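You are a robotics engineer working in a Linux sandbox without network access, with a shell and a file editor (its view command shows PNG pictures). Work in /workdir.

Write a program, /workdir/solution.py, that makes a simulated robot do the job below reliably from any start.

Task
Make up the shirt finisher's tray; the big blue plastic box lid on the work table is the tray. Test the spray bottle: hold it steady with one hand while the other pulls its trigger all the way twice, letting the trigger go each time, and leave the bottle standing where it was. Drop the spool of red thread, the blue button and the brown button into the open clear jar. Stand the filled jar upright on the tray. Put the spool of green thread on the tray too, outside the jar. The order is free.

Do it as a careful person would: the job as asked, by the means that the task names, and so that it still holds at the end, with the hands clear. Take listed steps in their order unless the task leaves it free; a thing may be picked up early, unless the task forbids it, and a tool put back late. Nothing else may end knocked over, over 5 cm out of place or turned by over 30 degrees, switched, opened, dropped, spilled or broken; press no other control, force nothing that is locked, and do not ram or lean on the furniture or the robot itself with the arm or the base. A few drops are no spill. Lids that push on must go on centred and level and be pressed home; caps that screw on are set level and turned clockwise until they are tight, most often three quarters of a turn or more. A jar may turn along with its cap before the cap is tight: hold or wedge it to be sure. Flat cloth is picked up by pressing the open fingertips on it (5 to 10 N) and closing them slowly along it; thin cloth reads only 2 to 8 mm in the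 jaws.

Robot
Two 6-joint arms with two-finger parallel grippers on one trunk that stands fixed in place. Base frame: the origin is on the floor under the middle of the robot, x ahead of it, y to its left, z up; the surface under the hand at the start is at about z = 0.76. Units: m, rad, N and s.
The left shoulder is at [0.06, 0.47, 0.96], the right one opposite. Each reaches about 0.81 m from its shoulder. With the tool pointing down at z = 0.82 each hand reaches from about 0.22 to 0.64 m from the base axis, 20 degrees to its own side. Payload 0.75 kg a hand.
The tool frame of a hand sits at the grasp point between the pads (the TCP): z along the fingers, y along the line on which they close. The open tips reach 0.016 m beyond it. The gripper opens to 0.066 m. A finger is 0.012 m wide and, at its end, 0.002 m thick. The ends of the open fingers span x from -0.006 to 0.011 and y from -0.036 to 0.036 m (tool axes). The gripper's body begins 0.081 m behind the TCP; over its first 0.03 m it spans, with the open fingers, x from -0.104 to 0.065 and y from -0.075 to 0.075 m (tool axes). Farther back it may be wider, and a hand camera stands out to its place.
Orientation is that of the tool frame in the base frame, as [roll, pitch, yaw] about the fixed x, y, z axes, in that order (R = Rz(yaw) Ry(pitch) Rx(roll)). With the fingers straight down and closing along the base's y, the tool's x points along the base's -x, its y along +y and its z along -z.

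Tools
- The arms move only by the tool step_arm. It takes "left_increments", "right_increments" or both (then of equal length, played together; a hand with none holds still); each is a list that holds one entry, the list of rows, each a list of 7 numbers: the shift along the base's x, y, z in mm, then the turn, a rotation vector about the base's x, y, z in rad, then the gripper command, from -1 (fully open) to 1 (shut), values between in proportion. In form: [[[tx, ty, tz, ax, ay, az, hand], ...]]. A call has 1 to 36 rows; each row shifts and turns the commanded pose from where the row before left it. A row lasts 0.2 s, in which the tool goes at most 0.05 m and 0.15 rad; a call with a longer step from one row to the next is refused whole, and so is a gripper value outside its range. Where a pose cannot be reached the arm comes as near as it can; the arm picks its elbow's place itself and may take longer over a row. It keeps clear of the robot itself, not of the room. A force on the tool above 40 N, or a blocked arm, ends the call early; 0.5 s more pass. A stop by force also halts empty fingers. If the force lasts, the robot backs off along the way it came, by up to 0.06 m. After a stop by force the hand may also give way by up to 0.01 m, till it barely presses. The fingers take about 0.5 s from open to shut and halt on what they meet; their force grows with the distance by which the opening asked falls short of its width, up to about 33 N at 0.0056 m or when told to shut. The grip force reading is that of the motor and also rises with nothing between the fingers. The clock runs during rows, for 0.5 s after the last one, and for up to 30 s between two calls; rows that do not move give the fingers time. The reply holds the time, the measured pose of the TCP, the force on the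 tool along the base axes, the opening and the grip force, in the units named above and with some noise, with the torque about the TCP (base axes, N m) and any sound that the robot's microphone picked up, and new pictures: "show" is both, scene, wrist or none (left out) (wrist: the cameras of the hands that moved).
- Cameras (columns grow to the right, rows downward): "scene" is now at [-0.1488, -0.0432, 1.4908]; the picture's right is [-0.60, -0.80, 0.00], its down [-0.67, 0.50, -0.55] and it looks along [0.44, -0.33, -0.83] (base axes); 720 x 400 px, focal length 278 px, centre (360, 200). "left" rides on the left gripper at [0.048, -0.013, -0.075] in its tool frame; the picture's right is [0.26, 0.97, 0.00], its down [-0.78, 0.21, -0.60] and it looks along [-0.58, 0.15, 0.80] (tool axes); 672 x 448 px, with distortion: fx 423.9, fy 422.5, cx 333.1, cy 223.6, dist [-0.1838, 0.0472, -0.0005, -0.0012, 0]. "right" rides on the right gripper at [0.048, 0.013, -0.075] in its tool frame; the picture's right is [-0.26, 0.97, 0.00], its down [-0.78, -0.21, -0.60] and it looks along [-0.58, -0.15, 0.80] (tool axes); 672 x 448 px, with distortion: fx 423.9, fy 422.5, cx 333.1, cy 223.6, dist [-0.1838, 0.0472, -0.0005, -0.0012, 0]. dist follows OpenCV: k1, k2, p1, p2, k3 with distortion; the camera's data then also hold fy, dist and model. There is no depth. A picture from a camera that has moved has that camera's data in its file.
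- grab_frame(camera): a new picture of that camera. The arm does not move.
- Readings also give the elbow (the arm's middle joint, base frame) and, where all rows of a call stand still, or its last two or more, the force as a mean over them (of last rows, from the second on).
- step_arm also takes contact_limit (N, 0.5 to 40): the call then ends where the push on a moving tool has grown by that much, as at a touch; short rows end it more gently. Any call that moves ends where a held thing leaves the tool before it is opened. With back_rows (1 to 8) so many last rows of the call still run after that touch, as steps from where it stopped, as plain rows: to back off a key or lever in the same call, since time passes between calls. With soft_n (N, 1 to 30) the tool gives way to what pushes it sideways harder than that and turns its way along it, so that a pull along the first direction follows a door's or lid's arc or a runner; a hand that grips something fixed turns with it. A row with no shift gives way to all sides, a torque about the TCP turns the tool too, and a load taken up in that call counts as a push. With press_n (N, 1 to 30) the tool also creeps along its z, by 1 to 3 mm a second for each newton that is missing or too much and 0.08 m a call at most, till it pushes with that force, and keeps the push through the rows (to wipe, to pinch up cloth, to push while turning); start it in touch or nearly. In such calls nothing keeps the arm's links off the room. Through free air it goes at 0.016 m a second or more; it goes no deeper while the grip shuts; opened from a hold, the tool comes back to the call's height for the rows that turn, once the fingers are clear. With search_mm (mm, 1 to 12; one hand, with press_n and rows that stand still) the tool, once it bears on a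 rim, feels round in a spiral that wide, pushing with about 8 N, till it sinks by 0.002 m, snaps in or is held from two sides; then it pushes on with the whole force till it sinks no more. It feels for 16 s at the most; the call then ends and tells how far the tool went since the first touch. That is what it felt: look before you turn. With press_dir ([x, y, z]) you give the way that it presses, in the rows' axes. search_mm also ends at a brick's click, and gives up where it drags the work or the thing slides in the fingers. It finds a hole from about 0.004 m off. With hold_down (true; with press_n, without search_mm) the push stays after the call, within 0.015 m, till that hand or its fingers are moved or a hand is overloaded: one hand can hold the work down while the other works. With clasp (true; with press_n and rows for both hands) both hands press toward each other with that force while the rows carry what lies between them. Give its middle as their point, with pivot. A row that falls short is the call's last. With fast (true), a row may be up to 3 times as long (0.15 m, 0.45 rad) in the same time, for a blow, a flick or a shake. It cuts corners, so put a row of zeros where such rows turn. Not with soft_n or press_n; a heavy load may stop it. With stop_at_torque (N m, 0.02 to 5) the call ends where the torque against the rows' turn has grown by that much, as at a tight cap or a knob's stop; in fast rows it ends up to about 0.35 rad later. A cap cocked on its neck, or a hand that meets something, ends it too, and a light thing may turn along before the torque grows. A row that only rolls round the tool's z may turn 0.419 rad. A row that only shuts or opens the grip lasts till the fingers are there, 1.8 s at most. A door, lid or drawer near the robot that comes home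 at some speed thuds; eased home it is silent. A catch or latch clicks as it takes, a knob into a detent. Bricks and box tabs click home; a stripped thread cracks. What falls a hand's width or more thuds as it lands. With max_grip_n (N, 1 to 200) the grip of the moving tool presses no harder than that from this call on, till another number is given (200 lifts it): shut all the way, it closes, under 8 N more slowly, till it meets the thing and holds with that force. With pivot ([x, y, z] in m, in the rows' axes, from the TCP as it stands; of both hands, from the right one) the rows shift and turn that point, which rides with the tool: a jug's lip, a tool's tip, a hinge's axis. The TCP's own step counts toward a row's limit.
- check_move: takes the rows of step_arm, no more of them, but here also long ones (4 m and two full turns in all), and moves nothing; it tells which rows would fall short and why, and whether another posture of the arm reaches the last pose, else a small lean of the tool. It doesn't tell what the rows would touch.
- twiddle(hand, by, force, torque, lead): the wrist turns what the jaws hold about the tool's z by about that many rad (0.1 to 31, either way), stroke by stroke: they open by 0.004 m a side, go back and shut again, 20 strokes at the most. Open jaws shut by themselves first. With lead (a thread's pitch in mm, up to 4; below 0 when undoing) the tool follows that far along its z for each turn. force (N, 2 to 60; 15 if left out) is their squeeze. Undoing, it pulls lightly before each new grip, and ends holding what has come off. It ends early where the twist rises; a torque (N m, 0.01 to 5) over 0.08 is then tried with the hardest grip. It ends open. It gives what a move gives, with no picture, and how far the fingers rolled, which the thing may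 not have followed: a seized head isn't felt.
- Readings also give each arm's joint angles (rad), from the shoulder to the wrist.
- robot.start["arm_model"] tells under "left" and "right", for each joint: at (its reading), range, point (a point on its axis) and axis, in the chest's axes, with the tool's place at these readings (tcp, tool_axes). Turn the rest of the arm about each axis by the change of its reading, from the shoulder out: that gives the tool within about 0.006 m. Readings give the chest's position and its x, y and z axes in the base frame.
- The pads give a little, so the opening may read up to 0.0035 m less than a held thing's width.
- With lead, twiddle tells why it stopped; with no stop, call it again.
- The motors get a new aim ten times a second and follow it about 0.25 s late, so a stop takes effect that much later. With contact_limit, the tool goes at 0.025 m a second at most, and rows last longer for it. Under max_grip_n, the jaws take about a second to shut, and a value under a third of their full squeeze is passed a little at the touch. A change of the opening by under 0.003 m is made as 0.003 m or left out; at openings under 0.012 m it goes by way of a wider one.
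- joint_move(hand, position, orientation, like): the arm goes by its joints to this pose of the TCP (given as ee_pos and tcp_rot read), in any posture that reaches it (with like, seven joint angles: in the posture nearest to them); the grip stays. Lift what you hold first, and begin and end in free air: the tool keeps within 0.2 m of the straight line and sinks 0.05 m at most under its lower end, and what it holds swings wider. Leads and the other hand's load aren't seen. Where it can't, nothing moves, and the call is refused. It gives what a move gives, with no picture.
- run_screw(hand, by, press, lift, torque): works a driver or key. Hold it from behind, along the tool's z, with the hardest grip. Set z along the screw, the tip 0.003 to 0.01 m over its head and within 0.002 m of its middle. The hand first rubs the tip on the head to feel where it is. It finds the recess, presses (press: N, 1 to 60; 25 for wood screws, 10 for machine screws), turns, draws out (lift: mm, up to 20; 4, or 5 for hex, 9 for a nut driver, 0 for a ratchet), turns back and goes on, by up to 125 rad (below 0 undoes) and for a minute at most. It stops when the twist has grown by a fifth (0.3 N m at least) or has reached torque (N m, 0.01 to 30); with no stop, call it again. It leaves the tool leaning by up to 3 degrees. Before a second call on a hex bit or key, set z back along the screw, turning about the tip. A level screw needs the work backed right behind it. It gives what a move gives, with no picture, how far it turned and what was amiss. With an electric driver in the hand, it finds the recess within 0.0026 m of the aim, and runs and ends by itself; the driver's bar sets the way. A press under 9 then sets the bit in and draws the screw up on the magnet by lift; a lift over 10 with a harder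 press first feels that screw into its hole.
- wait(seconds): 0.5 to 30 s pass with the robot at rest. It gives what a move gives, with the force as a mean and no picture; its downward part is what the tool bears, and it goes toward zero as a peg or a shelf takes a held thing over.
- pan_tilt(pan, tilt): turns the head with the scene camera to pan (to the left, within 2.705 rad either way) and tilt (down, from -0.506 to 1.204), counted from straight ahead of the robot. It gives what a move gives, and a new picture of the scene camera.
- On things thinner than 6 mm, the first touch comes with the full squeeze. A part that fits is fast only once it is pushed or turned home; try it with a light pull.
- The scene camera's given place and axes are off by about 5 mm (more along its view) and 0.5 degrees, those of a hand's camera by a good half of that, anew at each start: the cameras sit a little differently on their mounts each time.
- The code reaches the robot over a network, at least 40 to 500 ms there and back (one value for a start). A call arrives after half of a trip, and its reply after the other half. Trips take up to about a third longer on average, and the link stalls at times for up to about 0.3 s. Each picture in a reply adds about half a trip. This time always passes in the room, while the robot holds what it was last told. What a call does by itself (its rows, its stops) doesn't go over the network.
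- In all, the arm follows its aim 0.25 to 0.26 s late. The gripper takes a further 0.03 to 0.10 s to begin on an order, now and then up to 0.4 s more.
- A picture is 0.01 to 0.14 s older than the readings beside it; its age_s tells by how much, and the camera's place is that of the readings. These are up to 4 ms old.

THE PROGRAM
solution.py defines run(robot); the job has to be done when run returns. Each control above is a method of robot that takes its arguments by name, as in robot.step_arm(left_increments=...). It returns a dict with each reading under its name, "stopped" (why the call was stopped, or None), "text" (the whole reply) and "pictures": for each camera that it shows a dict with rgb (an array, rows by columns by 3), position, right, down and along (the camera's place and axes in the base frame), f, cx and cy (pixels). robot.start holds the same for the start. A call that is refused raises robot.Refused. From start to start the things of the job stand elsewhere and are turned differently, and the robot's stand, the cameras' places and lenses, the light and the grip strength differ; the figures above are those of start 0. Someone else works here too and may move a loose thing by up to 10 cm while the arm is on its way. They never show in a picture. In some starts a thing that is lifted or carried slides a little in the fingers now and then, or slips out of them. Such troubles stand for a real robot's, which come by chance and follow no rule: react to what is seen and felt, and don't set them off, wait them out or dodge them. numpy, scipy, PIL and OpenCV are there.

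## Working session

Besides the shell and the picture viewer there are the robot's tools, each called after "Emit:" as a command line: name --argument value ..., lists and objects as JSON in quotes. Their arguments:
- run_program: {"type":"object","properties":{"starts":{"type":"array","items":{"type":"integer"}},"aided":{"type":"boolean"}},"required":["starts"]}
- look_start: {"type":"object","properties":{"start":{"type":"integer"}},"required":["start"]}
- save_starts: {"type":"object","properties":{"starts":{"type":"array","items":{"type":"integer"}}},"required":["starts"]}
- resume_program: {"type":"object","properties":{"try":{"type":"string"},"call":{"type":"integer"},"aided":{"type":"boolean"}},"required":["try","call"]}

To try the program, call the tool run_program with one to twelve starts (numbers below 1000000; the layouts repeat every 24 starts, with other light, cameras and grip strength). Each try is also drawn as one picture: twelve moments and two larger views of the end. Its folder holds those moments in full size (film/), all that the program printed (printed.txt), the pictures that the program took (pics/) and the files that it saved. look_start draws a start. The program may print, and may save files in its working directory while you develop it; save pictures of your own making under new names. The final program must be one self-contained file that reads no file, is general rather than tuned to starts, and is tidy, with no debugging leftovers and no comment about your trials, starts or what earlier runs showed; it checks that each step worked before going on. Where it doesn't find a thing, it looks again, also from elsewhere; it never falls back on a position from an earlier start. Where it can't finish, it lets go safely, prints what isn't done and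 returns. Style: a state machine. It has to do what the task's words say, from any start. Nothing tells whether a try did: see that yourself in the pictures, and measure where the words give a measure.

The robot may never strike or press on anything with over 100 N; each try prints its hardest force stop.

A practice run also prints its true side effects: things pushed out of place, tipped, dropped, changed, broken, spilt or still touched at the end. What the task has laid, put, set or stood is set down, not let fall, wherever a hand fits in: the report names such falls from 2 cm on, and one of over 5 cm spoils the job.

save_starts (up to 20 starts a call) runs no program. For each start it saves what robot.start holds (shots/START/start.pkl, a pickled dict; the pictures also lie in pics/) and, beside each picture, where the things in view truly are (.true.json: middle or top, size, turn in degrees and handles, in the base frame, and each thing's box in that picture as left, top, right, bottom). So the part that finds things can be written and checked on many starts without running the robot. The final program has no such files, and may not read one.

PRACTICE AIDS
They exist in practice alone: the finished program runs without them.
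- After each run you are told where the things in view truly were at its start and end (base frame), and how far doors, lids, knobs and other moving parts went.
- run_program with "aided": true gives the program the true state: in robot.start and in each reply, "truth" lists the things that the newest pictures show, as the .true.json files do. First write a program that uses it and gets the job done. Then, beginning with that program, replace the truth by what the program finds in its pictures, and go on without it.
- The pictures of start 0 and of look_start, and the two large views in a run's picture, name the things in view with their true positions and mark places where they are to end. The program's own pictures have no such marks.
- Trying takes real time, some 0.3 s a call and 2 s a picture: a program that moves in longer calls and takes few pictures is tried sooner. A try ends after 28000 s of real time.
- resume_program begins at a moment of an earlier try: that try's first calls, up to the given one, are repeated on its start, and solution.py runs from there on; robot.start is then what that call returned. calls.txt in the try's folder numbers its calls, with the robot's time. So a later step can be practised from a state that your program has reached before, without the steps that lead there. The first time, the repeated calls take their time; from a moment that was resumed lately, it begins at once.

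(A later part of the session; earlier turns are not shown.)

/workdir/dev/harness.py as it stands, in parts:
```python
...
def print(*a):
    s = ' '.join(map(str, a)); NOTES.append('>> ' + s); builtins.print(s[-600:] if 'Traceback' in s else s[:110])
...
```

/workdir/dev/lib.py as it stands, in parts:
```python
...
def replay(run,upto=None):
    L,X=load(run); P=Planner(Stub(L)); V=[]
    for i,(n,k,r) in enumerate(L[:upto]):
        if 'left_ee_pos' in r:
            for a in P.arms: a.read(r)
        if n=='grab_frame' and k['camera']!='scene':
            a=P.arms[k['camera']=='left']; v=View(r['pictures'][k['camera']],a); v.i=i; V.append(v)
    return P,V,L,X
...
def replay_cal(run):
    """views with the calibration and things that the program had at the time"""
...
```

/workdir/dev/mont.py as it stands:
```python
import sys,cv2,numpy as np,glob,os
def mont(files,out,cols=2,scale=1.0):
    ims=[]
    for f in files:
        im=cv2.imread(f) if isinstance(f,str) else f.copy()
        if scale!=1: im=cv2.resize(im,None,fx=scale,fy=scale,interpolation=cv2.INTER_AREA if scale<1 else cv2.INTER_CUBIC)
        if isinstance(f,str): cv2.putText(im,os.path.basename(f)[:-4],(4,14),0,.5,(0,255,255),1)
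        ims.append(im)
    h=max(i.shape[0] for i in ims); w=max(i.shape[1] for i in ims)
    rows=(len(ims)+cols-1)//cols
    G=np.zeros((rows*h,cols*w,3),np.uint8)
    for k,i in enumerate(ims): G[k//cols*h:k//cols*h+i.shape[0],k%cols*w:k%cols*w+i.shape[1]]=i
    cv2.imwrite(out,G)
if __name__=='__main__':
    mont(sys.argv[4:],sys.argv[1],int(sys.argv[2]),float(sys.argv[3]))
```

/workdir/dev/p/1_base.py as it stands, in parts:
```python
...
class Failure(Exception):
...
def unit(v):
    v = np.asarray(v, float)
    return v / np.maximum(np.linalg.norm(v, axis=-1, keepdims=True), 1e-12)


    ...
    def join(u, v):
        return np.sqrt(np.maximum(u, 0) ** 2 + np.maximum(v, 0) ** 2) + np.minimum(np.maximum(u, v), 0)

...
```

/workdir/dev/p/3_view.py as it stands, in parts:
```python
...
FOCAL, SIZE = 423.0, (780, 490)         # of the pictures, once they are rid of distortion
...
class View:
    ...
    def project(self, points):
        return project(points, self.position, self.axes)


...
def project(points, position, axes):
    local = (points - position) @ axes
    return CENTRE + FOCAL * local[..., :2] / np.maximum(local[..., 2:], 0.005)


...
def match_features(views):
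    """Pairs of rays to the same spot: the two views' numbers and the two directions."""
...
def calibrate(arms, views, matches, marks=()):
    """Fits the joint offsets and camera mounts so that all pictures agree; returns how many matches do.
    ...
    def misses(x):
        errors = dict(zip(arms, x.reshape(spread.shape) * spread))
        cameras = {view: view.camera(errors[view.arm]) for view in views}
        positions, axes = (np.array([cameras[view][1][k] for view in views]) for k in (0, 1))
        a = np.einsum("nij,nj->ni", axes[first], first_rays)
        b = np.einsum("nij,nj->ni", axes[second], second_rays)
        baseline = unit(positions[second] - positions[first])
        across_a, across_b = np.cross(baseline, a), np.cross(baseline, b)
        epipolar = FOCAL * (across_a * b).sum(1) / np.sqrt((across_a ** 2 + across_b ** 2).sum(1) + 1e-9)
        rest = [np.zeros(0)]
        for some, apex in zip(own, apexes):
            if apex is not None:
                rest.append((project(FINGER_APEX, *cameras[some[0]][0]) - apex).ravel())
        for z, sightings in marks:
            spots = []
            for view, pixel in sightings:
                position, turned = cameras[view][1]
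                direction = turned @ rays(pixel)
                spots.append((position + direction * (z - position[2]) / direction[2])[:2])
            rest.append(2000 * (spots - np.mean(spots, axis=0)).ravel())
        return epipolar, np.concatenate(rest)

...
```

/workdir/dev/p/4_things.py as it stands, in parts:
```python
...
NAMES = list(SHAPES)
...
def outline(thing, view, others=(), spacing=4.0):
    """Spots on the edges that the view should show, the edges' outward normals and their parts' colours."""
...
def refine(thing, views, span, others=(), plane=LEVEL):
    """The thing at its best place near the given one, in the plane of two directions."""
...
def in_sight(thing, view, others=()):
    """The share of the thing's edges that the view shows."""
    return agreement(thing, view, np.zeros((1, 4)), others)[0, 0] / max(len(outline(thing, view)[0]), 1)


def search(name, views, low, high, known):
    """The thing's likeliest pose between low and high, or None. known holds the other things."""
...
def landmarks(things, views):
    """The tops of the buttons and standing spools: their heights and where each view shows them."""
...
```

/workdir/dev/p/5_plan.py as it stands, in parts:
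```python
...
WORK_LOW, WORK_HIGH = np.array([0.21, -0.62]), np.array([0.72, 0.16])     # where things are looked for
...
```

View /workdir/runs/011_start0/film.png

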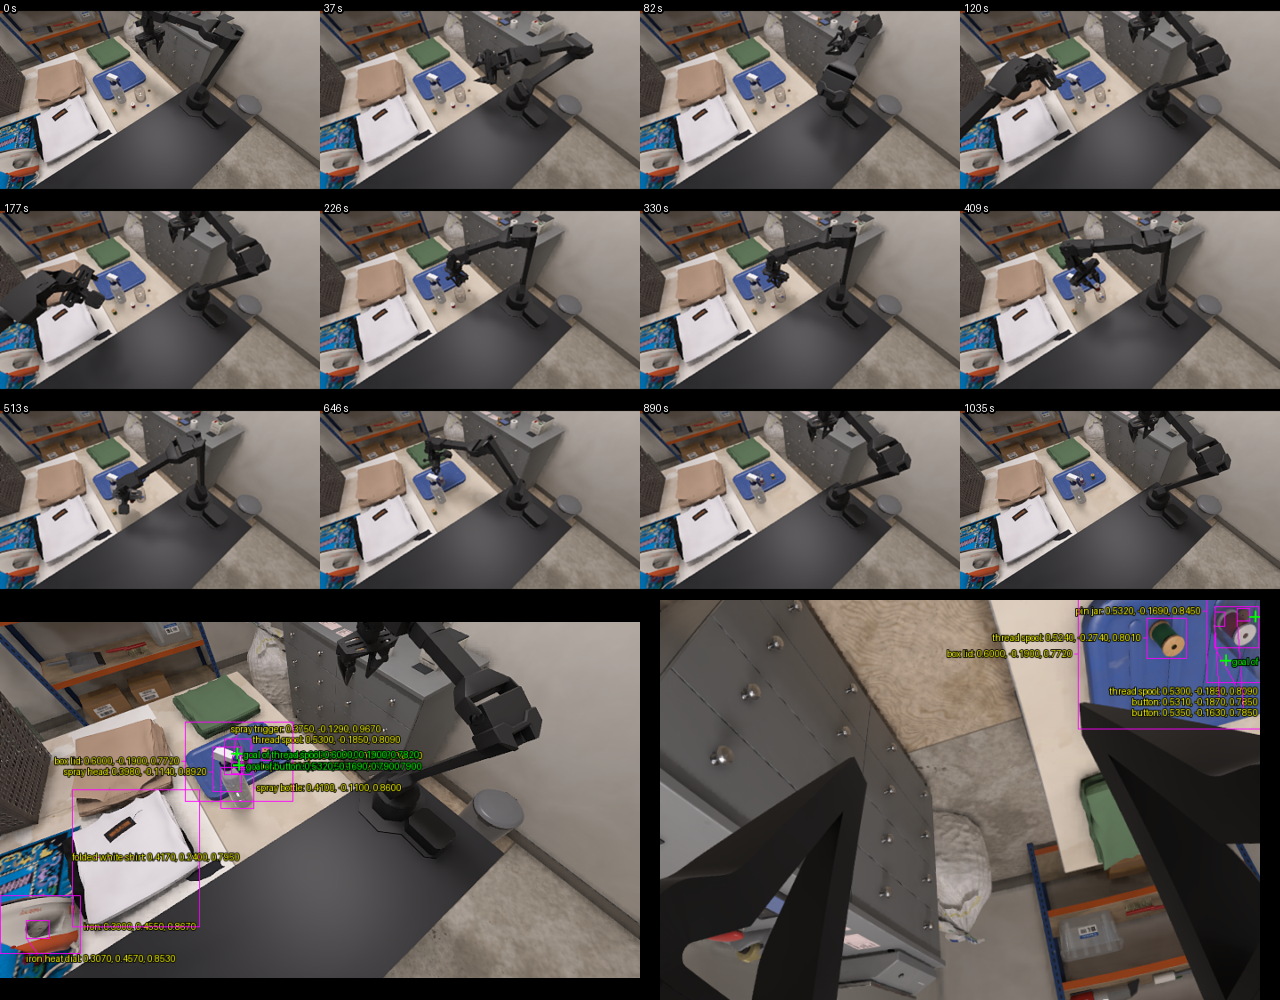

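```bash
cd /workdir && cat dev/lib.py dev/pv.py dev/rl.py; cat runs/011_start2/notes.txt | cut -c1-150 | grep -v "confirm.*e[12]\.[0-9]* c"
```

```text
import pickle,sys,glob,json,os,time
for _f in sorted(glob.glob('/workdir/dev/p/*.py')): exec(compile(open(_f).read(),_f,'exec'))
np.set_printoptions(precision=4, suppress=True, linewidth=170)
from mont import mont
exec(open('/workdir/dev/trace.py').read())
def load(run,pics=True):
    L,X=pickle.load(open(f'/workdir/runs/{run}/log.pkl','rb'))
    if pics:
      for n,k,r in L:
        for p in r.get('pictures',{}).values():
            if p.get('rgb') is None: p['rgb']=cv2.imdecode(p['png'],1)[...,::-1].copy()
    return L,X
class Stub:
    Refused=Exception
    def __init__(s,L): s.start=L[0][2]
def replay(run,upto=None):
    L,X=load(run); P=Planner(Stub(L)); V=[]
    for i,(n,k,r) in enumerate(L[:upto]):
        if 'left_ee_pos' in r:
            for a in P.arms: a.read(r)
        if n=='grab_frame' and k['camera']!='scene':
            a=P.arms[k['camera']=='left']; v=View(r['pictures'][k['camera']],a); v.i=i; V.append(v)
    return P,V,L,X
def truth(s):
    T={}
    for c in ['scene','right','left']:
        for t in json.load(open(f'/workdir/shots/{s%24}/pics/000_{c}.true.json'))['things']: T[(t['name'],tuple(t['centre']))]=t
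    return list(T.values())
def shade(v):
    im=v.rgb[...,::-1].copy(); c,_=cv2.findContours(v.free,cv2.RETR_LIST,cv2.CHAIN_APPROX_SIMPLE); cv2.drawContours(im,c,-1,(0,255,0),1); return im
def true_things(s):
    T={}
    for t in truth(s):
        p=np.r_[t['centre'][:2],TABLE]
        if t['name']=='spray bottle': T['bottle']=Thing('bottle',p,np.arctan2(-.469,-.883))
        if t['name']=='pin jar': T['jar']=Thing('jar',p)
        if t['name']=='box lid': T['tray']=Thing('tray',p,np.radians(t['yaw']+90))
        if t['name'] in('button','thread spool'): T.setdefault(t['name'],[]).append(p)
    return T
def true_views(run):
    import geo
    from geo import Cam
    sys.modules['__main__'].Cam=Cam
    C=pickle.load(open(f'/workdir/dev/{run}_true.pkl','rb')); L=pickle.load(open(f'/workdir/runs/{run}/log.pkl','rb')); P=Planner(Stub(L)); V=[]
    for c in C:
        if c.sd[:3].max()>.002: continue
        a=P.arms[c.side=='left']; a.reading=c.q; a.partner=None
        v=View(L[c.i][2]['pictures'][c.side],a); v.position,v.axes=c.p2,c.R2; v.i=c.i; V.append(v)
    return V
def crop(v,t,others=(),size=330,pad=14,draw=True):
    px=v.project(np.vstack([c for c,_ in t.parts()])); c=(px.min(0)+px.max(0))/2; h=(px.max(0)-px.min(0)).max()/2+pad; k=size/2/h
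    M=np.array([[k,0,size/2-k*c[0]],[0,k,size/2-k*c[1]]]); im=cv2.warpAffine(v.rgb[...,::-1],M,(size,size),flags=cv2.INTER_CUBIC)
    if draw:
        for p in v.project(outline(t,v,others)[0])@M[:,:2].T+M[:,2]: cv2.circle(im,(int(round(p[0])),int(round(p[1]))),1,(0,255,0),-1)
    return im
def sight(v,t):
    s=agreement(t,v,np.zeros((1,4)))[0,0]; n=len(outline(t,v)[0]); return s/max(n,1)

def replay_cal(run):
    """views with the calibration and things that the program had at the time"""
    P,V,L,X=replay(run); S=[x for x in X if x[0] in('confirm','explored','hold')]
    for a,e in zip(P.arms,S[-1][3]): a.errors=e
    def things_at(i):
        s=[x for x in S if x[1]<=i] or S[:1]; return {k:Thing(k,*v) for k,v in s[-1][2].items()}
    for v in V: v.renew()
    return P,{v.i:v for v in V},L,X,things_at
import sys; sys.path.insert(0,'/workdir/dev')
from lib import *
run=sys.argv[1]; cols=int(sys.argv[2]); sc=float(sys.argv[3]); idx=[int(x) for x in sys.argv[4:]]
L,X=load(run,False); ims=[]
for i in idx:
    for c,p in L[i][2]['pictures'].items():
        im=cv2.imdecode(p['png'],1); cv2.putText(im,f'{i} {c}',(5,25),0,.9,(0,255,255),2); ims.append(im)
mont(ims,'/workdir/dev/m.png',cols,sc)
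import sys; sys.path.insert(0,'/workdir/dev')
from lib import *
run=sys.argv[1]; a,b=int(sys.argv[2]),int(sys.argv[3]); side=sys.argv[4] if len(sys.argv)>4 else 'right'
names=sys.argv[5].split(',') if len(sys.argv)>5 else []
L,X=load(run,False)
for i in range(a,b+1):
    n,k,r=L[i]
    o={x:y for x,y in k.items() if 'increments' not in x and x not in('like','orientation','position')}
    rows=[np.array(k[x][0]) for x in k if 'increments' in x]
    s=f"{i} {n[:4]} {o} "+(f"{[x[0] for x in k if 'increments' in x]} n={len(rows[0])} d={rows[0][:,:3].sum(0).round(1)} g={rows[0][-1,6]:.2f}" if rows else '')
    if side+'_ee_pos' in r: s+=f" t={r['t']:.1f} p={(np.array(r[side+'_ee_pos'])*1000).round(1)} F={r[side+'_ft_force']} gap={r[side+'_finger_gap']} gf={r[side+'_grasp_force']}"
    for t in r.get('truth',[]):
        if t['name'] in names: s+=f"\n      {t['name']} {t['centre']} { {k:v for k,v in t.items() if k not in ('name','centre','box','size')} }"
    if r.get('stopped'): s+=' STOP '+r['stopped'][:80]
    if 'sound' in r.get('text','').lower() or 'heard' in r.get('text','').lower(): s+=' SOUND '+str([l for l in r['text'].split('\n') if 'sound' in l.lower() or 'heard' in l.lower()])
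    print(s)
46 seek tray [ 603.5 -129.4  760. ] 1  e1.36 c0.55 s7.8
46 seek bottle None
46 seek jar [ 375.5 -188.8  760. ] 0  e0.76 c0.00 s11.3
46 seek red spool [322.3 -86.6 760. ] 0  e0.98 c0.23 s14.3
46 seek green spool [290.3 -30.9 760. ] 0  e1.08 c0.39 s11.9
46 seek blue button [ 332.1 -318.9  760. ] 0  e1.21 c0.46 s10.0
46 seek brown button [ 284.7 -326.9  760. ] 0  e1.09 c0.43 s8.6
46 explored [-0.8 -0.8 -0.7  3.   1.4 -2.7] [-3.   2.2  0.8] | [-1.  -0.5  0.3  4.9  1.1  4.1] [-2.2  0.4  5.7]
69 seek bottle None
>> looking: not found: bottle
96 seek bottle [407.3 -54.2 760. ] 209  e1.05 c0.24 s1.9
96 hold blue button right 15 0 [ 0.52  0.13  2.18 -0.    0.83  0.26] 3.69
105 at err [1.4 0.6 6.1] F [ 1.68  1.86 11.39] gap 0.0401
106 shut err [ 1.8 -1.8  5.9] F [ 1.96 -0.64 13.06] gap 0.0209
114 at err [ 0.2  0.7 -0.8] F [3.2 2.1 6.3] gap 0.0208
121 seek blue button None
127 seek blue button None
131 hold brown button right 15 -8 [0.54 0.13 2.21 0.05 0.94 0.25] 3.77
141 at err [0.2 0.2 5.1] F [ 2.39 -0.24 11.96] gap 0.0395
142 shut err [ 0.7 -0.2  5.3] F [ 3.9   0.66 10.63] gap 0.0208
149 at err [0.9 0.4 1.1] F [2.4 1.7 6.7] gap 0.0208
156 seek brown button [ 376.1 -209.3  760. ] 0  e1.53 c0.65 s1.0
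161 hold red spool right 135 -32 [ 1.25  0.7   1.31 -0.5   1.42 -0.95] 3.11
171 at err [ 1.2 -0.5 -0.8] F [1.5 3.8 2.5] gap 0.0508
172 shut err [ 0.6 -1.7 -1.5] F [-0.7  -2.15  4.19] gap 0.0218
174 inhand red spool [-1.3  1.3  3.7] e0.65 c0.00 s0.29
180 inhand red spool [1.9 0.5 5.3] e1.21 c0.00 s0.30
>> red spool: the jar is no longer where it was
189 at err [ 4.4  4.1 -2.1] F [-1.68 -4.53  9.57] gap 0.0216
197 hold red spool right 150 -24 [ 1.21  0.57  1.5  -0.45  1.19 -1.21] 3.02
205 at err [0.2 0.6 1.4] F [0.7 4.7 5.2] gap 0.0516
206 shut err [ 0.3  0.2 -0.9] F [1.08 4.91 4.98] gap 0.0217
208 inhand red spool [-11.4   6.5  25.9] e0.38 c0.23 s0.21
213 inhand red spool [-12.4   0.   27.4] e0.63 c0.25 s0.21
216 at err [-0.   0.8  0.4] F [1.8 2.6 7.5] gap 0.0217
223 seek red spool [ 378.9 -187.9  760. ] 77 lying e0.98 c0.46 s1.0
228 hold jar right -30 -24 [0.49 0.44 1.38 0.35 1.55 0.96] 2.82
233 confirm jar r sh1.00 e0.95 c0.00 [-0.7  1.7]
234 at err [-0.2 -0.4  1.1] F [4.4 2.1 5.8] gap 0.0658
235 shut err [-0.3  1.2  1.9] F [1.48 0.19 8.16] gap 0.0466
237 inhand jar [ 0.8 -0.5  2.6] e0.78 c0.00 s0.69
242 at err [4.3 3.1 7. ] F [5.71 3.04 8.8 ] gap 0.0466
250 confirm jar r sh1.00 e0.91 c0.00 [-3.3 -2.5]
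250 hold green spool right 120 -8 [ 1.16  0.66  1.25 -0.12  1.32 -0.9 ] 3.32
258 at err [0.5 0.6 1.6] F [1.3 4.6 5. ] gap 0.052
259 shut err [ 0.6 -0.1 -0.2] F [-0.3   0.68  5.48] gap 0.0218
261 inhand green spool [ 0.2 -0.3  7.7] e1.22 c0.81 s0.39
269 at err [5.5 3.7 4.6] F [5.23 4.08 8.97] gap 0.0218
276 confirm jar r sh1.00 e0.81 c0.00 [1.  1.8]
276 hold bottle left 298 85 [-0.88  0.34  2.34  0.23 -1.03 -0.1 ] 3.11
283 confirm bottle l sh0.71 e0.88 c0.47 [-0.5  4.7]
283 confirm jar l sh0.46 e0.51 c0.00 [ 12.9 -11.4]
>> spray test: the jar is no longer where it was
290 confirm jar r sh0.92 e0.97 c0.00 [4.4 1. ]
290 hold bottle left 298 85 [-0.87  0.34  2.34  0.25 -1.03 -0.11] 3.11
296 confirm bottle l sh0.71 e0.77 c0.53 [-3.6  2.8]
>> spray test: it is no longer where it was
304 confirm jar r sh1.00 e0.61 c0.00 [-1.4  3.9]
306 confirm jar r sh1.00 e0.76 c0.00 [-0.6 -1. ]
306 hold bottle left 298 85 [-0.87  0.34  2.34  0.24 -1.03 -0.11] 3.11
312 confirm bottle l sh0.73 e0.82 c0.48 [-2.8  4. ]
>> spray test: it is no longer where it was
318 confirm jar l sh1.00 e0.90 c0.00 [-1.6 -1.4]
318 hold bottle left 299 85 [-0.88  0.35  2.33  0.23 -1.03 -0.1 ] 3.21
323 confirm bottle l sh0.73 e0.86 c0.42 [-4.4  7.9]
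323 confirm jar l sh0.44 e0.45 c0.00 [ 11.  -10.7]
325 confirm bottle l sh0.70 e0.88 c0.32 [-2.6  2.9]
325 confirm jar l sh0.56 e0.19 c0.00 [  9.5 -10.9]
>> spray test: the jar is no longer where it was
333 confirm jar l sh1.00 e0.96 c0.00 [0.  0.4]
333 hold bottle left 298 85 [-0.86  0.35  2.33  0.25 -1.03 -0.11] 3.19
339 confirm bottle l sh0.71 e0.83 c0.51 [-5.1  5.2]
>> spray test: it is no longer where it was
347 confirm jar r sh0.96 e0.74 c0.00 [1.6 1.4]
347 hold bottle left 297 85 [-0.84  0.35  2.33  0.3  -1.03 -0.13] 3.10
354 confirm bottle l sh0.71 e0.94 c0.44 [-4.7  4.5]
354 confirm jar l sh0.47 e0.66 c0.00 [-11.    3.7]
356 confirm bottle l sh0.71 e0.95 c0.32 [-0.6  3.6]
356 confirm jar l sh0.57 e0.23 c0.00 [  7.2 -13.2]
>> spray test: the jar is no longer where it was
363 confirm bottle l sh0.96 e0.81 c0.46 [  2.5 -10. ]
363 confirm jar l sh0.96 e0.79 c0.00 [-1.8 -2.7]
365 hold bottle left 303 85 [-0.95  0.34  2.34  0.05 -1.02 -0.02] 3.22
370 confirm bottle l sh0.71 e0.86 c0.45 [-8.  10.2]
370 confirm jar l sh0.36 e0.43 c0.00 [ -0.6 -11.9]
372 confirm bottle l sh0.70 e0.93 c0.39 [ 0.5 -1.2]
372 confirm jar l sh0.52 e0.20 c0.00 [ 2.1 -0.8]
>> spray test: the jar is no longer where it was
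378 confirm jar l sh0.96 e0.92 c0.00 [-0.6 -1. ]
>> Not done: spray test
>> cpu 47
```

```bash
cd /workdir && cat runs/011_start3/notes.txt | cut -c1-170 | grep -v "confirm.*e[12]\.[0-9]* c"
```

```text
48 seek tray [ 600.9 -141.3  760. ] -0  e1.96 c0.38 s7.2
48 seek bottle [409.7 -61.2 760. ] 206  e1.26 c0.39 s7.5
48 seek jar [ 397.8 -273.2  760. ] 0  e1.45 c0.00 s7.3
48 seek red spool [ 322.  -216.4  760. ] 0  e1.73 c0.42 s11.0
48 seek green spool [298.  -25.5 760. ] 0  e1.74 c0.68 s12.3
48 seek blue button [ 293.5 -135.1  760. ] 0  e2.17 c0.48 s13.0
48 seek brown button [ 428.8 -354.5  760. ] 0  e2.21 c0.53 s8.0
48 explored [-0.9 -0.5  0.1  1.8  0.9 -1.9] [ 0.3 -0.3 -1.3] | [ 0.4 -0.2 -0.1 -1.4 -0.5  1.7] [4.1 2.1 0.3]
54 seek brown button None
56 hold blue button right -180 0 [ 0.97  0.36  1.83  0.    0.95 -2.18] 4.00
66 at err [1.1 1.5 1.8] F [-1.13 -1.29 10.52] gap 0.0405
67 shut err [ 1.7 -0.2  1.6] F [ 0.63 -0.43 11.87] gap 0.0207
75 at err [0.4 0.5 0.2] F [1.4 1.3 7.2] gap 0.0207
82 seek blue button None
88 seek blue button None
92 hold brown button right -30 -24 [0.12 0.6  1.5  0.25 1.39 0.55] 3.36
102 at err [ 1.9 -0.4  3.5] F [ 6.55 -1.09 10.25] gap 0.0394
103 shut err [1.4 0.  3.2] F [ 3.79 -0.75  9.97] gap 0.0207
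104 STOPPED stopped in row 9 (right hand): the held thing left the tool; the commanded pose is now the measured one
>> brown button: the right arm stopped in row 9 (right hand): the held thing left the tool; the commanded pose is now the measured one
115 hold brown button right -75 -24 [-0.    0.39  1.89  0.47  1.04  1.03] 3.59
123 at err [ 1.7 -0.2  3.7] F [-3.64 -2.17 10.45] gap 0.0411
124 shut err [2.4 0.9 3.7] F [ 1.92 -1.03  9.6 ] gap 0.0207
131 at err [ 0.1 -0.   0.4] F [1.7 0.7 6.6] gap 0.0207
138 seek brown button [ 406.9 -270.6  760. ] 0  e1.83 c0.46 s1.0
142 hold red spool right 105 -16 [ 0.94  0.35  1.81 -0.24  1.17 -0.78] 3.68
155 at err [0.7 0.5 0.5] F [0.6 2.  6.2] gap 0.0507
156 shut err [ 0.7 -0.  -0.9] F [1.35 3.09 5.46] gap 0.0224
158 inhand red spool [-0.7  2.5 -1.5] e0.86 c0.13 s0.45
163 inhand red spool [ 0.2 -0.8 26.3] e1.57 c0.50 s0.38
>> red spool: it has slid in the fingers
172 at err [ 2.3  1.2 -5.2] F [0.77 0.67 9.8 ] gap 0.0214
184 hold red spool right 150 -16 [ 0.98  0.22  2.03 -0.36  0.91 -1.41] 3.90
188 confirm red spool r sh1.00 e0.06 c0.00 [-8.2 -3.2]
>> red spool: it is no longer where it was
192 confirm red spool r sh1.00 e0.05 c0.00 [6.  9.1]
194 confirm red spool r sh1.00 e0.10 c0.00 [-8.1 -4.3]
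194 seek red spool [ 245.7 -152.9  760. ] 0  e1.57 c0.69 s1.3
194 hold red spool right -180 -8 [ 1.14  0.17  2.05 -0.17  0.86 -1.89] 4.84
200 at err [ 0.9  1.4 -0.3] F [-0.8  1.   6.6] gap 0.051
201 shut err [ 0.7 -0.3 -2.2] F [-0.99  0.5   5.43] gap 0.0224
203 inhand red spool [-2.2 -0.   1.4] e1.32 c0.56 s0.47
207 inhand red spool [-1.3  0.8  1.6] e1.36 c0.42 s0.47
209 at err [ 1.3 -0.9 -0.2] F [0.1 0.2 5.9] gap 0.0224
216 seek red spool [ 400.5 -262.8  760. ] 88 lying e1.39 c0.56 s1.0
218 confirm jar r sh0.48 e0.77 c0.00 [1.7 0.4]
218 hold jar right 30 16 [ 0.53 -0.05  2.02 -0.    0.89  0.  ] 2.85
221 confirm jar r sh0.79 e0.69 c0.00 [-0.8 -1.1]
>> jar: it is no longer where it was
225 hold jar right -45 32 [ 0.9   0.18  1.84 -0.59  1.25  1.91] 3.11
229 confirm jar r sh0.78 e0.82 c0.00 [-1.6 -0.5]
231 confirm jar r sh0.80 e0.67 c0.00 [ 0.8 -0.7]
232 at err [ 0.6  1.3 -0.3] F [1.2 3.6 6.9] gap 0.066
233 shut err [ 1.9  0.5 -1.1] F [1.15 3.55 6.69] gap 0.0459
235 inhand jar [ 2.3 -2.3 21. ] e0.79 c0.00 s0.60
>> jar: it has slid in the fingers
241 at err [-0.6  0.  -0.6] F [1.18 2.75 8.79] gap 0.0459
248 hold jar right -90 32 [ 0.79  0.49  1.36 -0.39  1.7   2.39] 3.29
252 confirm jar r sh0.74 e0.61 c0.00 [-3.  -0.2]
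>> jar: it is no longer where it was
257 hold jar right 105 32 [ 0.16  0.18  1.84  0.59  1.25 -1.9 ] 4.20
261 confirm jar r sh0.78 e0.75 c0.00 [-0.9  0.3]
263 confirm jar r sh0.80 e0.60 c0.00 [-1.4  1.7]
264 at err [ 0.8 -0.   0.5] F [ 3.  -0.3  6. ] gap 0.066
265 shut err [-0.2  0.9 -0.7] F [-1.58 -0.95  4.38] gap 0.0466
267 inhand jar [-0.6  2.1 -3. ] e0.70 c0.00 s0.60
272 at err [4.7 1.9 0.9] F [3.41 1.84 8.01] gap 0.0462
279 hold green spool right -165 -8 [ 1.14  0.53  1.47 -0.12  1.05 -2.2 ] 3.31
287 at err [ 1.2 -0.8  0.1] F [-1.1 -1.   4.8] gap 0.0517
288 shut err [ 1.2 -0.8  0.1] F [-1.77 -1.94  5.49] gap 0.0224
290 inhand green spool [0.4 0.1 9.9] e1.04 c0.46 s0.44
>> green spool: it has slid in the fingers
295 at err [ 4.1  6.6 -0.5] F [0.87 1.3  9.28] gap 0.0228
307 hold green spool right 120 0 [ 1.09  0.66  1.24  0.    1.24 -1.01] 3.37
316 at err [-0.6  0.9 -0.4] F [2.1 3.5 6. ] gap 0.0517
317 shut err [-1.7  1.  -1.4] F [-0.64 -1.27  5.51] gap 0.0224
319 inhand green spool [ 2.2 -3.8 11.1] e1.02 c0.53 s0.53
>> green spool: it has slid in the fingers
324 at err [ 5.1  6.1 -1.6] F [0.61 2.36 8.54] gap 0.0221
333 confirm jar r sh0.75 e0.99 c0.00 [-1.2  1.6]
333 confirm green spool r sh0.52 e0.44 c0.00 [4.  1.8]
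335 hold green spool right -150 -16 [ 1.16  0.5   1.56 -0.22  0.86 -2.38] 3.66
345 at err [-0.2 -0.7 -0.7] F [ -6.4 -13.2   5. ] gap 0.052
346 shut err [ 0.9  1.2 -0.3] F [ -5.61 -11.32   4.57] gap 0.0228
348 inhand green spool [-1.5 -0.9 -0.2] e0.99 c0.54 s0.44
356 at err [4.7 2.7 2.7] F [1.97 1.74 9.15] gap 0.0224
364 hold bottle left 298 85 [-0.88  0.35  2.31  0.23 -1.02 -0.1 ] 3.11
371 confirm jar l sh0.46 e0.68 c0.00 [-10.2   9.5]
373 confirm jar l sh0.57 e0.64 c0.00 [-9.5  7.9]
375 confirm jar l sh0.62 e0.43 c0.00 [-6.4  4.7]
>> spray test: the jar is no longer where it was
387 hold bottle left 299 85 [-0.91  0.36  2.31  0.17 -1.01 -0.08] 3.12
394 confirm jar l sh0.47 e0.65 c0.00 [-12.1  10.2]
396 confirm jar l sh0.56 e0.48 c0.00 [-7.8  6.2]
>> spray test: the jar is no longer where it was
404 confirm jar r sh1.00 e0.91 c0.00 [-0.2  1. ]
404 hold bottle left 298 85 [-0.89  0.36  2.3   0.23 -1.01 -0.11] 3.11
411 confirm jar l sh0.46 e0.66 c0.00 [-6.9  5.2]
413 confirm jar l sh0.57 e0.62 c0.00 [-11.1   7.7]
415 confirm jar l sh0.63 e0.40 c0.00 [-6.9  4. ]
>> spray test: the jar is no longer where it was
426 hold bottle left 298 85 [-0.89  0.36  2.31  0.22 -1.01 -0.1 ] 3.11
432 confirm jar l sh0.45 e0.55 c0.00 [-4.  4.]
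>> spray test: the jar is no longer where it was
439 hold bottle left 298 85 [-0.88  0.36  2.3   0.24 -1.01 -0.11] 3.11
445 confirm jar l sh0.46 e0.58 c0.00 [ 4.2 -4.2]
>> spray test: the jar is no longer where it was
452 confirm jar r sh1.00 e0.97 c0.00 [-0.4  0.4]
452 hold bottle left 298 85 [-0.88  0.36  2.3   0.24 -1.01 -0.11] 3.11
458 confirm jar l sh0.48 e0.56 c0.00 [-11.7  10.5]
>> spray test: the jar is no longer where it was
465 confirm jar r sh1.00 e0.96 c0.00 [-0.6  0.2]
465 hold bottle left 299 85 [-0.91  0.35  2.31  0.18 -1.01 -0.08] 3.12
471 confirm jar l sh0.46 e0.59 c0.00 [-10.6   9.4]
>> spray test: the jar is no longer where it was
>> Not done: spray test
>> cpu 46
```

```bash
cd /workdir && cat > dev/t20.py <<'E'
import sys; sys.path.insert(0,'/workdir/dev')
from lib import *
ims=[]
for run,idx in (('011_start0',[295,297,304]),('011_start2',[283,296,304]),('011_start3',[371,375,231])):
    P,V,L,X,at=replay_cal(run)
    for i in idx:
        v=V[i]; T=at(i); im=v.rgb[...,::-1].copy()
        for n in ('jar','bottle'):
            for p in v.project(outline(T[n],v,[t for k,t in T.items() if k not in (n,'tray')])[0]): cv2.circle(im,(int(p[0]),int(p[1])),1,(0,255,0),-1)
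        cv2.putText(im,f'{run} {i}',(5,25),0,.9,(0,255,255),2); ims.append(im)
mont(ims,'/workdir/dev/m.png',3,0.8)
E
python3 dev/t20.py
```

```text
(no output)
```

View /workdir/dev/m.png

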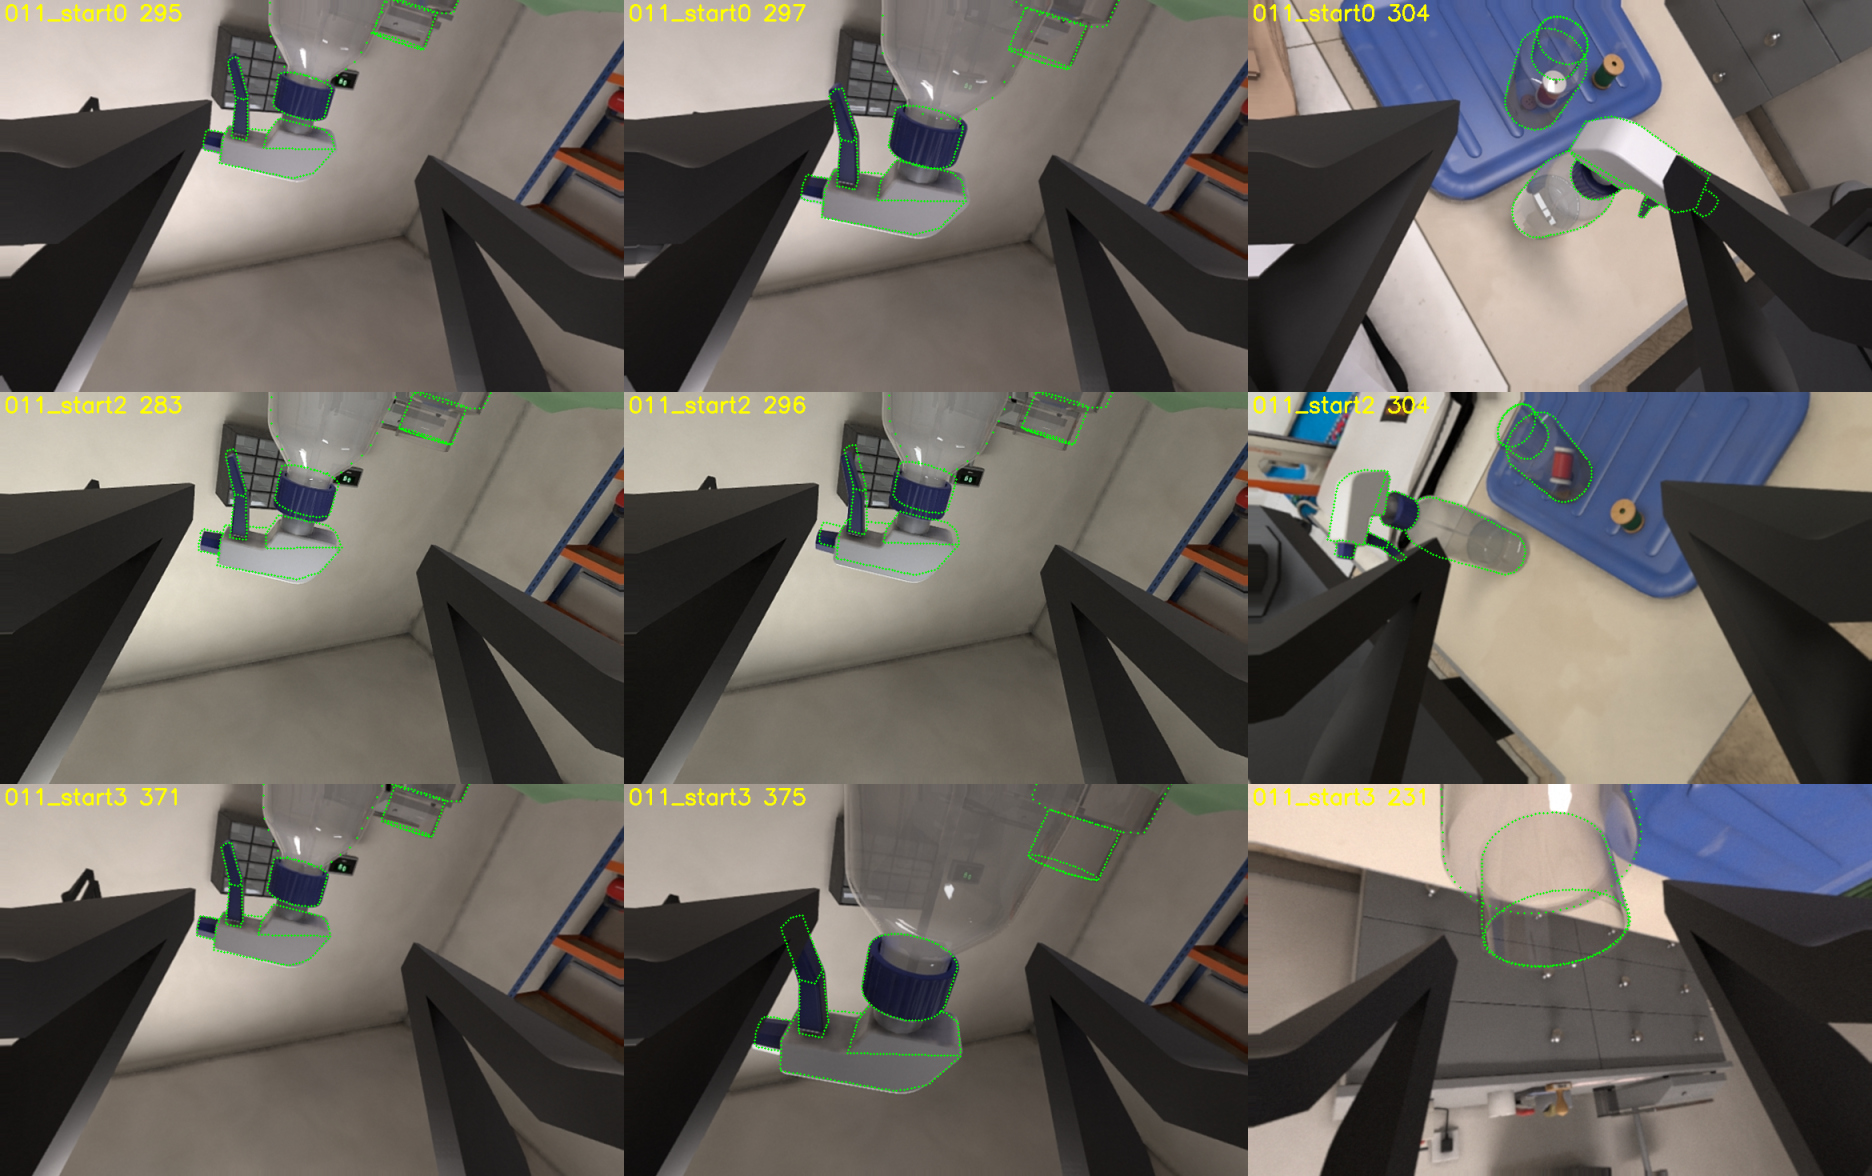

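```bash
cd /workdir && cat > dev/t21.py <<'E'
import sys; sys.path.insert(0,'/workdir/dev')
from lib import *
run=sys.argv[1]
P,V,L,X=replay(run)
ex=[x for x in X if x[0]=='explored'][0]
V=[v for v in V if v.i<=ex[1]]
print(len(V),[v.arm.side[0] for v in V])
tr={}
for n,k,r in L[:ex[1]]:
    for t in r.get('truth',[]):
        if t['name'] in('spray bottle','pin jar','box lid','button','thread spool'): tr[(t['name'],tuple(np.round(t['centre'],2)))]=t['centre']
print(tr)
m=match_features(V); print('matches',len(m[0]))
print(calibrate(P.arms,V,m))
for a in P.arms: print(np.degrees(a.errors[:6]).round(1),(a.errors[6:9]*1000).round(1),np.degrees(a.errors[9:]).round(2))
sd=np.array([v.arm.side=='left' for v in V])
print('rr',(~sd[m[0]]&~sd[m[1]]).sum(),'ll',(sd[m[0]]&sd[m[1]]).sum(),'rl',(sd[m[0]]!=sd[m[1]]).sum())
T={}
for n in NAMES:
    f=search(n,V,WORK_LOW,WORK_HIGH,T)
    if f: T[n]=f; print(n,(f.place*1000).round(1),'%.2f %.2f'%(f.edge,f.colour))
for n,t in T.items():
    if n=='tray': continue
    o=[x for k,x in T.items() if k not in(n,'tray')]
    print(n,' '.join('%s%+.0f%+.0f(%.1f)'%(v.arm.side[0],*(1000*(f.place-t.place)[:2]),f.edge) for v in V if in_sight(t,v,o)>.8 for f in [refine(t,[v],0.015,o)]))
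mk=landmarks(list(T.values()),V); print([(round(z,3),len(s)) for z,s in mk])
print(calibrate(P.arms,V,m,mk))
for a in P.arms: print(np.degrees(a.errors[:6]).round(1),(a.errors[6:9]*1000).round(1),np.degrees(a.errors[9:]).round(2))
for n,t in T.items():
    o=[x for k,x in T.items() if k not in(n,'tray')]
    t=refine(t,V,0.008,o); print(n,(t.place*1000).round(1),'%.2f %.2f'%(t.edge,t.colour))
    if n!='tray': print('    ',' '.join('%s%+.0f%+.0f(%.1f)'%(v.arm.side[0],*(1000*(f.place-t.place)[:2]),f.edge) for v in V if in_sight(t,v,o)>.8 for f in [refine(t,[v],0.015,o)]))
E
python3 dev/t21.py 011_start2
```

```text
17 ['r', 'r', 'r', 'r', 'r', 'r', 'r', 'r', 'r', 'r', 'l', 'l', 'l', 'l', 'l', 'l', 'l']
{('spray bottle', (np.float64(0.41), np.float64(-0.06), np.float64(0.86))): [0.41, -0.06, 0.86], ('thread spool', (np.float64(0.32), np.float64(-0.1), np.float64(0.78))): [0.322, -0.096, 0.781], ('pin jar', (np.float64(0.38), np.float64(-0.2), np.float64(0.83))): [0.377, -0.197, 0.826], ('button', (np.float64(0.33), np.float64(-0.32), np.float64(0.76))): [0.331, -0.316, 0.762], ('button', (np.float64(0.28), np.float64(-0.32), np.float64(0.76))): [0.284, -0.324, 0.762], ('box lid', (np.float64(0.6), np.float64(-0.14), np.float64(0.77))): [0.6, -0.14, 0.772], ('thread spool', (np.float64(0.29), np.float64(-0.04), np.float64(0.78))): [0.289, -0.041, 0.781]}
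matches 2516
747
[-0.6 -0.7 -0.7  3.   1.1 -1.9] [-2.5  2.5 -0. ] [ 0.02 -0.01  0.09]
[-1.2 -0.1 -0.1  4.7  1.3  3.8] [-2.1  0.7  6.1] [-0.18  0.06 -0.19]
rr 1111 ll 558 rl 847
tray [ 603.5 -129.4  760. ] 1.36 0.55
jar [ 375.5 -188.8  760. ] 0.76 0.00
red spool [322.3 -86.6 760. ] 0.98 0.23
green spool [290.3 -30.9 760. ] 1.08 0.39
blue button [ 332.1 -318.9  760. ] 1.21 0.46
brown button [ 284.7 -326.9  760. ] 1.09 0.43
jar r+3+2(1.1) r+5-1(0.9) r+4+0(1.1) r-0-3(1.2) r+1+0(1.0) l-1-15(0.6) l+2-7(1.5) l+4-9(1.5) l+2-8(1.3)
red spool r-2-1(1.6) r+1+6(1.3) r+5+2(1.4) r-1-0(1.5) r+3+2(1.4) r+0+0(1.6) r-2+3(1.5) l-3-11(1.5) l-1-8(1.5) l+2-12(1.3) l+2-12(1.3) l-4-9(1.5) l-1-9(1.6)
green spool r-4-0(1.3) r-1+6(1.6) r+3-1(1.6) r-2+0(1.4) r+2+2(1.4) r+0-0(1.5) l-5-9(1.7) l-3-7(1.6) l-1-9(1.6) l-5-8(1.5)
blue button r+4+9(1.7) r-1+12(1.3) r+0+12(1.6) r-1+9(1.5) r+0+1(1.6) r+0-1(1.6) l+0-0(0.8) l+1+1(1.7) l-1-1(1.8)
brown button r+4+9(1.8) r-1+11(1.2) r-0+13(1.7) r-1+10(1.5) r-0+1(1.5) r+0-1(1.7) l+0-1(1.8) l-1-1(1.7)
[(np.float64(0.803), 11), (np.float64(0.803), 9), (np.float64(0.763), 5), (np.float64(0.763), 5)]
745
[-0.8 -0.8 -0.7  3.   1.4 -2.7] [-3.   2.2  0.8] [0.07 0.16 0.08]
[-1.  -0.5  0.3  4.9  1.1  4.1] [-2.2  0.4  5.7] [-0.28  0.13 -0.15]
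tray [ 604.9 -129.4  760. ] 1.35 0.53
jar [ 378.8 -192.6  760. ] 0.89 0.00
     r+0+4(1.1) r+1+1(0.9) r+1+3(1.1) r-3+0(1.2) r-2-0(1.0) l-1-8(0.5) l+1-3(1.4) l+3-3(1.5) l+2-4(1.2)
red spool [323.5 -91.1 760. ] 1.39 0.30
     r-1-1(1.5) r+1+6(1.3) r+2+3(1.4) r-0+1(1.5) r+2+4(1.3) r-1+4(1.6) r-1+2(1.5) l-1-4(1.5) l+1-2(1.5) l+3-6(1.4) l+4-6(1.3) l-1-2(1.6) l+1-2(1.5)
green spool [289.6 -35.6 760. ] 1.41 0.55
     r-2-1(1.3) r+0+5(1.6) r+2-0(1.6) r+0+1(1.4) r+1+4(1.4) r+1+3(1.5) l-1-2(1.7) l+1-1(1.6) l+2-3(1.6) l-1-1(1.5)
blue button [ 334.3 -316.8  760. ] 1.62 0.47
     r+0+3(1.7) r-0+6(1.3) r+0+8(1.6) r-0+7(1.5) r-1-2(1.6) r-1-1(1.6) l+1+0(0.8) l+0-1(1.7) l+0-1(1.8)
brown button [ 286.9 -324.5  760. ] 1.53 0.45
     r+1+1(1.7) r-0+6(1.2) r-0+8(1.7) r+0+7(1.5) r-1-3(1.5) r-1-2(1.7) l-1-2(1.8) l-1-2(1.7)
```

```bash
cd /workdir && cat > dev/t22.py <<'E'
import sys; sys.path.insert(0,'/workdir/dev')
from lib import *
def epi(V,m):
    pos=np.array([v.position for v in V]); ax=np.array([v.axes for v in V]); f,s,fr,sr=m
    a=np.einsum("nij,nj->ni",ax[f],fr); b=np.einsum("nij,nj->ni",ax[s],sr); base=unit(pos[s]-pos[f]); A,B=np.cross(base,a),np.cross(base,b)
    return FOCAL*(A*b).sum(1)/np.sqrt((A**2+B**2).sum(1)+1e-9)
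if __name__=='__main__':
  for run in sys.argv[1:]:
    P,V,L,X=replay(run)
    ex=[x for x in X if x[0]=='explored'][0]
    V=[v for v in V if v.i<=ex[1]]
    m=match_features(V); print(run,'matches',len(m[0]),calibrate(P.arms,V,m))
    for a in P.arms: print(np.degrees(a.errors[:6]).round(1),(a.errors[6:9]*1000).round(1),np.degrees(a.errors[9:]).round(2))
    e=epi(V,m)
    for i in range(len(V)):
        print(V[i].arm.side[0],i,' '.join('%3d/%-3d'%((np.abs(e[k])<1).sum(),k.sum()) if k.sum()>7 else '   .   ' for j in range(len(V)) for k in [((m[0]==i)&(m[1]==j))|((m[0]==j)&(m[1]==i))]))
E
python3 dev/t22.py 011_start2 011_start3
```

```text
011_start2 matches 2516 747
[-0.6 -0.7 -0.7  3.   1.1 -1.9] [-2.5  2.5 -0. ] [ 0.02 -0.01  0.09]
[-1.2 -0.1 -0.1  4.7  1.3  3.8] [-2.1  0.7  6.1] [-0.18  0.06 -0.19]
r 0    .      0/13    1/14    0/24    3/20    2/14    4/17    3/22     .       .      0/9     0/13    0/16    0/11    1/14    2/15    0/12 
r 1   0/13     .      0/14    4/23     .      0/8     0/8     3/23     .       .       .      0/13     .       .       .      0/9     0/10 
r 2   1/14    0/14     .      2/19    0/13    7/33    0/15    2/15  112/140 111/121   0/14    4/14    2/10    2/11    1/15    0/14    1/16 
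r 3   0/24    4/23    2/19     .      0/25    3/20    2/21    4/29    1/14     .      0/19    1/15    0/9     0/15    0/16    0/12    0/16 
r 4   3/20     .      0/13    0/25     .      0/18   10/34    0/15     .       .      0/8     0/11    0/14    0/9     1/11    0/11    1/11 
r 5   2/14    0/8     7/33    3/20    0/18     .      1/18    0/11    4/22    1/17    1/15    0/25    1/11    1/22    0/11    0/16    0/20 
r 6   4/17    0/8     0/15    2/21   10/34    1/18     .      0/9     1/13    0/11     .      0/20     .      0/8     1/15    0/8     1/15 
r 7   3/22    3/23    2/15    4/29    0/15    0/11    0/9      .      0/11    0/17    0/8     0/15    0/16    0/15     .      0/10    1/15 
r 8    .       .    112/140   1/14     .      4/22    1/13    0/11     .    190/206    .      5/19     .      0/13     .      0/9     0/11 
r 9    .       .    111/121    .       .      1/17    0/11    0/17  190/206    .      0/10    5/16    2/14    0/12    0/10     .      1/8  
l 10   0/9      .      0/14    0/19    0/8     1/15     .      0/8      .      0/10     .      2/15    3/13    4/17   12/22   17/42     .   
l 11   0/13    0/13    4/14    1/15    0/11    0/25    0/20    0/15    5/19    5/16    2/15     .      7/22    6/20   12/25    8/24    9/33 
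l 12   0/16     .      2/10    0/9     0/14    1/11     .      0/16     .      2/14    3/13    7/22     .     53/82    7/28    8/16   17/38 
l 13   0/11     .      2/11    0/15    0/9     1/22    0/8     0/15    0/13    0/12    4/17    6/20   53/82     .      8/21   17/32   32/44 
l 14   1/14     .      1/15    0/16    1/11    0/11    1/15     .       .      0/10   12/22   12/25    7/28    8/21     .     10/31    3/16 
l 15   2/15    0/9     0/14    0/12    0/11    0/16    0/8     0/10    0/9      .     17/42    8/24    8/16   17/32   10/31     .      3/11 
l 16   0/12    0/10    1/16    0/16    1/11    0/20    1/15    1/15    0/11    1/8      .      9/33   17/38   32/44    3/16    3/11     .   
011_start3 matches 2555 524
[-0.7 -0.3  0.   1.8  1.  -1.7] [ 0.5 -0.5 -2.1] [-0.38 -0.25  0.07]
[ 0.3 -0.  -0.1 -1.3 -0.5  1.6] [4.1 2.3 0.3] [-0.22  0.07 -0.03]
r 0    .      0/20    1/11    4/18    5/23    0/10    0/26    0/25   18/52   27/48    0/8     0/14    0/14    1/10    2/13    3/19    0/13 
r 1   0/20     .      2/20    0/10    1/23    6/24    3/23    3/17    4/17   65/108   0/13    0/17    2/17    0/9     2/18    1/21    1/10 
r 2   1/11    2/20     .      8/24    3/26    0/10    3/24    0/17    4/16    0/11    1/16    3/18    3/21    0/16    6/28    6/28    0/11 
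r 3   4/18    0/10    8/24     .      0/22     .      5/16    0/10    2/16    0/9     3/20    7/21    1/10    4/10    7/24   12/26    2/17 
r 4   5/23    1/23    3/26    0/22     .      0/30    1/12    0/15    2/17    4/19    1/11    0/14    6/28    3/13    9/18   17/38    2/12 
r 5   0/10    6/24    0/10     .      0/30     .      0/9     0/14    0/12    0/10     .      0/15    0/21    1/17    0/9     0/13    2/11 
r 6   0/26    3/23    3/24    5/16    1/12    0/9      .      2/10   11/37    0/13    1/16    1/16    4/21    2/9     4/20    0/16    1/15 
r 7   0/25    3/17    0/17    0/10    0/15    0/14    2/10     .      2/16    0/18    1/14    0/17    0/9     1/18    0/16    0/17    0/10 
r 8  18/52    4/17    4/16    2/16    2/17    0/12   11/37    2/16     .      4/24    2/16    0/15    4/20    4/19    5/23    3/15    1/15 
r 9  27/48   65/108   0/11    0/9     4/19    0/10    0/13    0/18    4/24     .      0/9     0/12    4/18    1/13    1/16    3/24    0/8  
l 10   0/8     0/13    1/16    3/20    1/11     .      1/16    1/14    2/16    0/9      .      9/25    3/18   22/36   10/19    4/11   15/20 
l 11   0/14    0/17    3/18    7/21    0/14    0/15    1/16    0/17    0/15    0/12    9/25     .      2/10    8/29    9/26    3/18    8/18 
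l 12   0/14    2/17    3/21    1/10    6/28    0/21    4/21    0/9     4/20    4/18    3/18    2/10     .      5/27   15/28   17/34    1/14 
l 13   1/10    0/9     0/16    4/10    3/13    1/17    2/9     1/18    4/19    1/13   22/36    8/29    5/27     .     12/29    2/13    6/30 
l 14   2/13    2/18    6/28    7/24    9/18    0/9     4/20    0/16    5/23    1/16   10/19    9/26   15/28   12/29     .     10/32   18/36 
l 15   3/19    1/21    6/28   12/26   17/38    0/13    0/16    0/17    3/15    3/24    4/11    3/18   17/34    2/13   10/32     .      4/21 
l 16   0/13    1/10    0/11    2/17    2/12    2/11    1/15    0/10    1/15    0/8    15/20    8/18    1/14    6/30   18/36    4/21     .   
```

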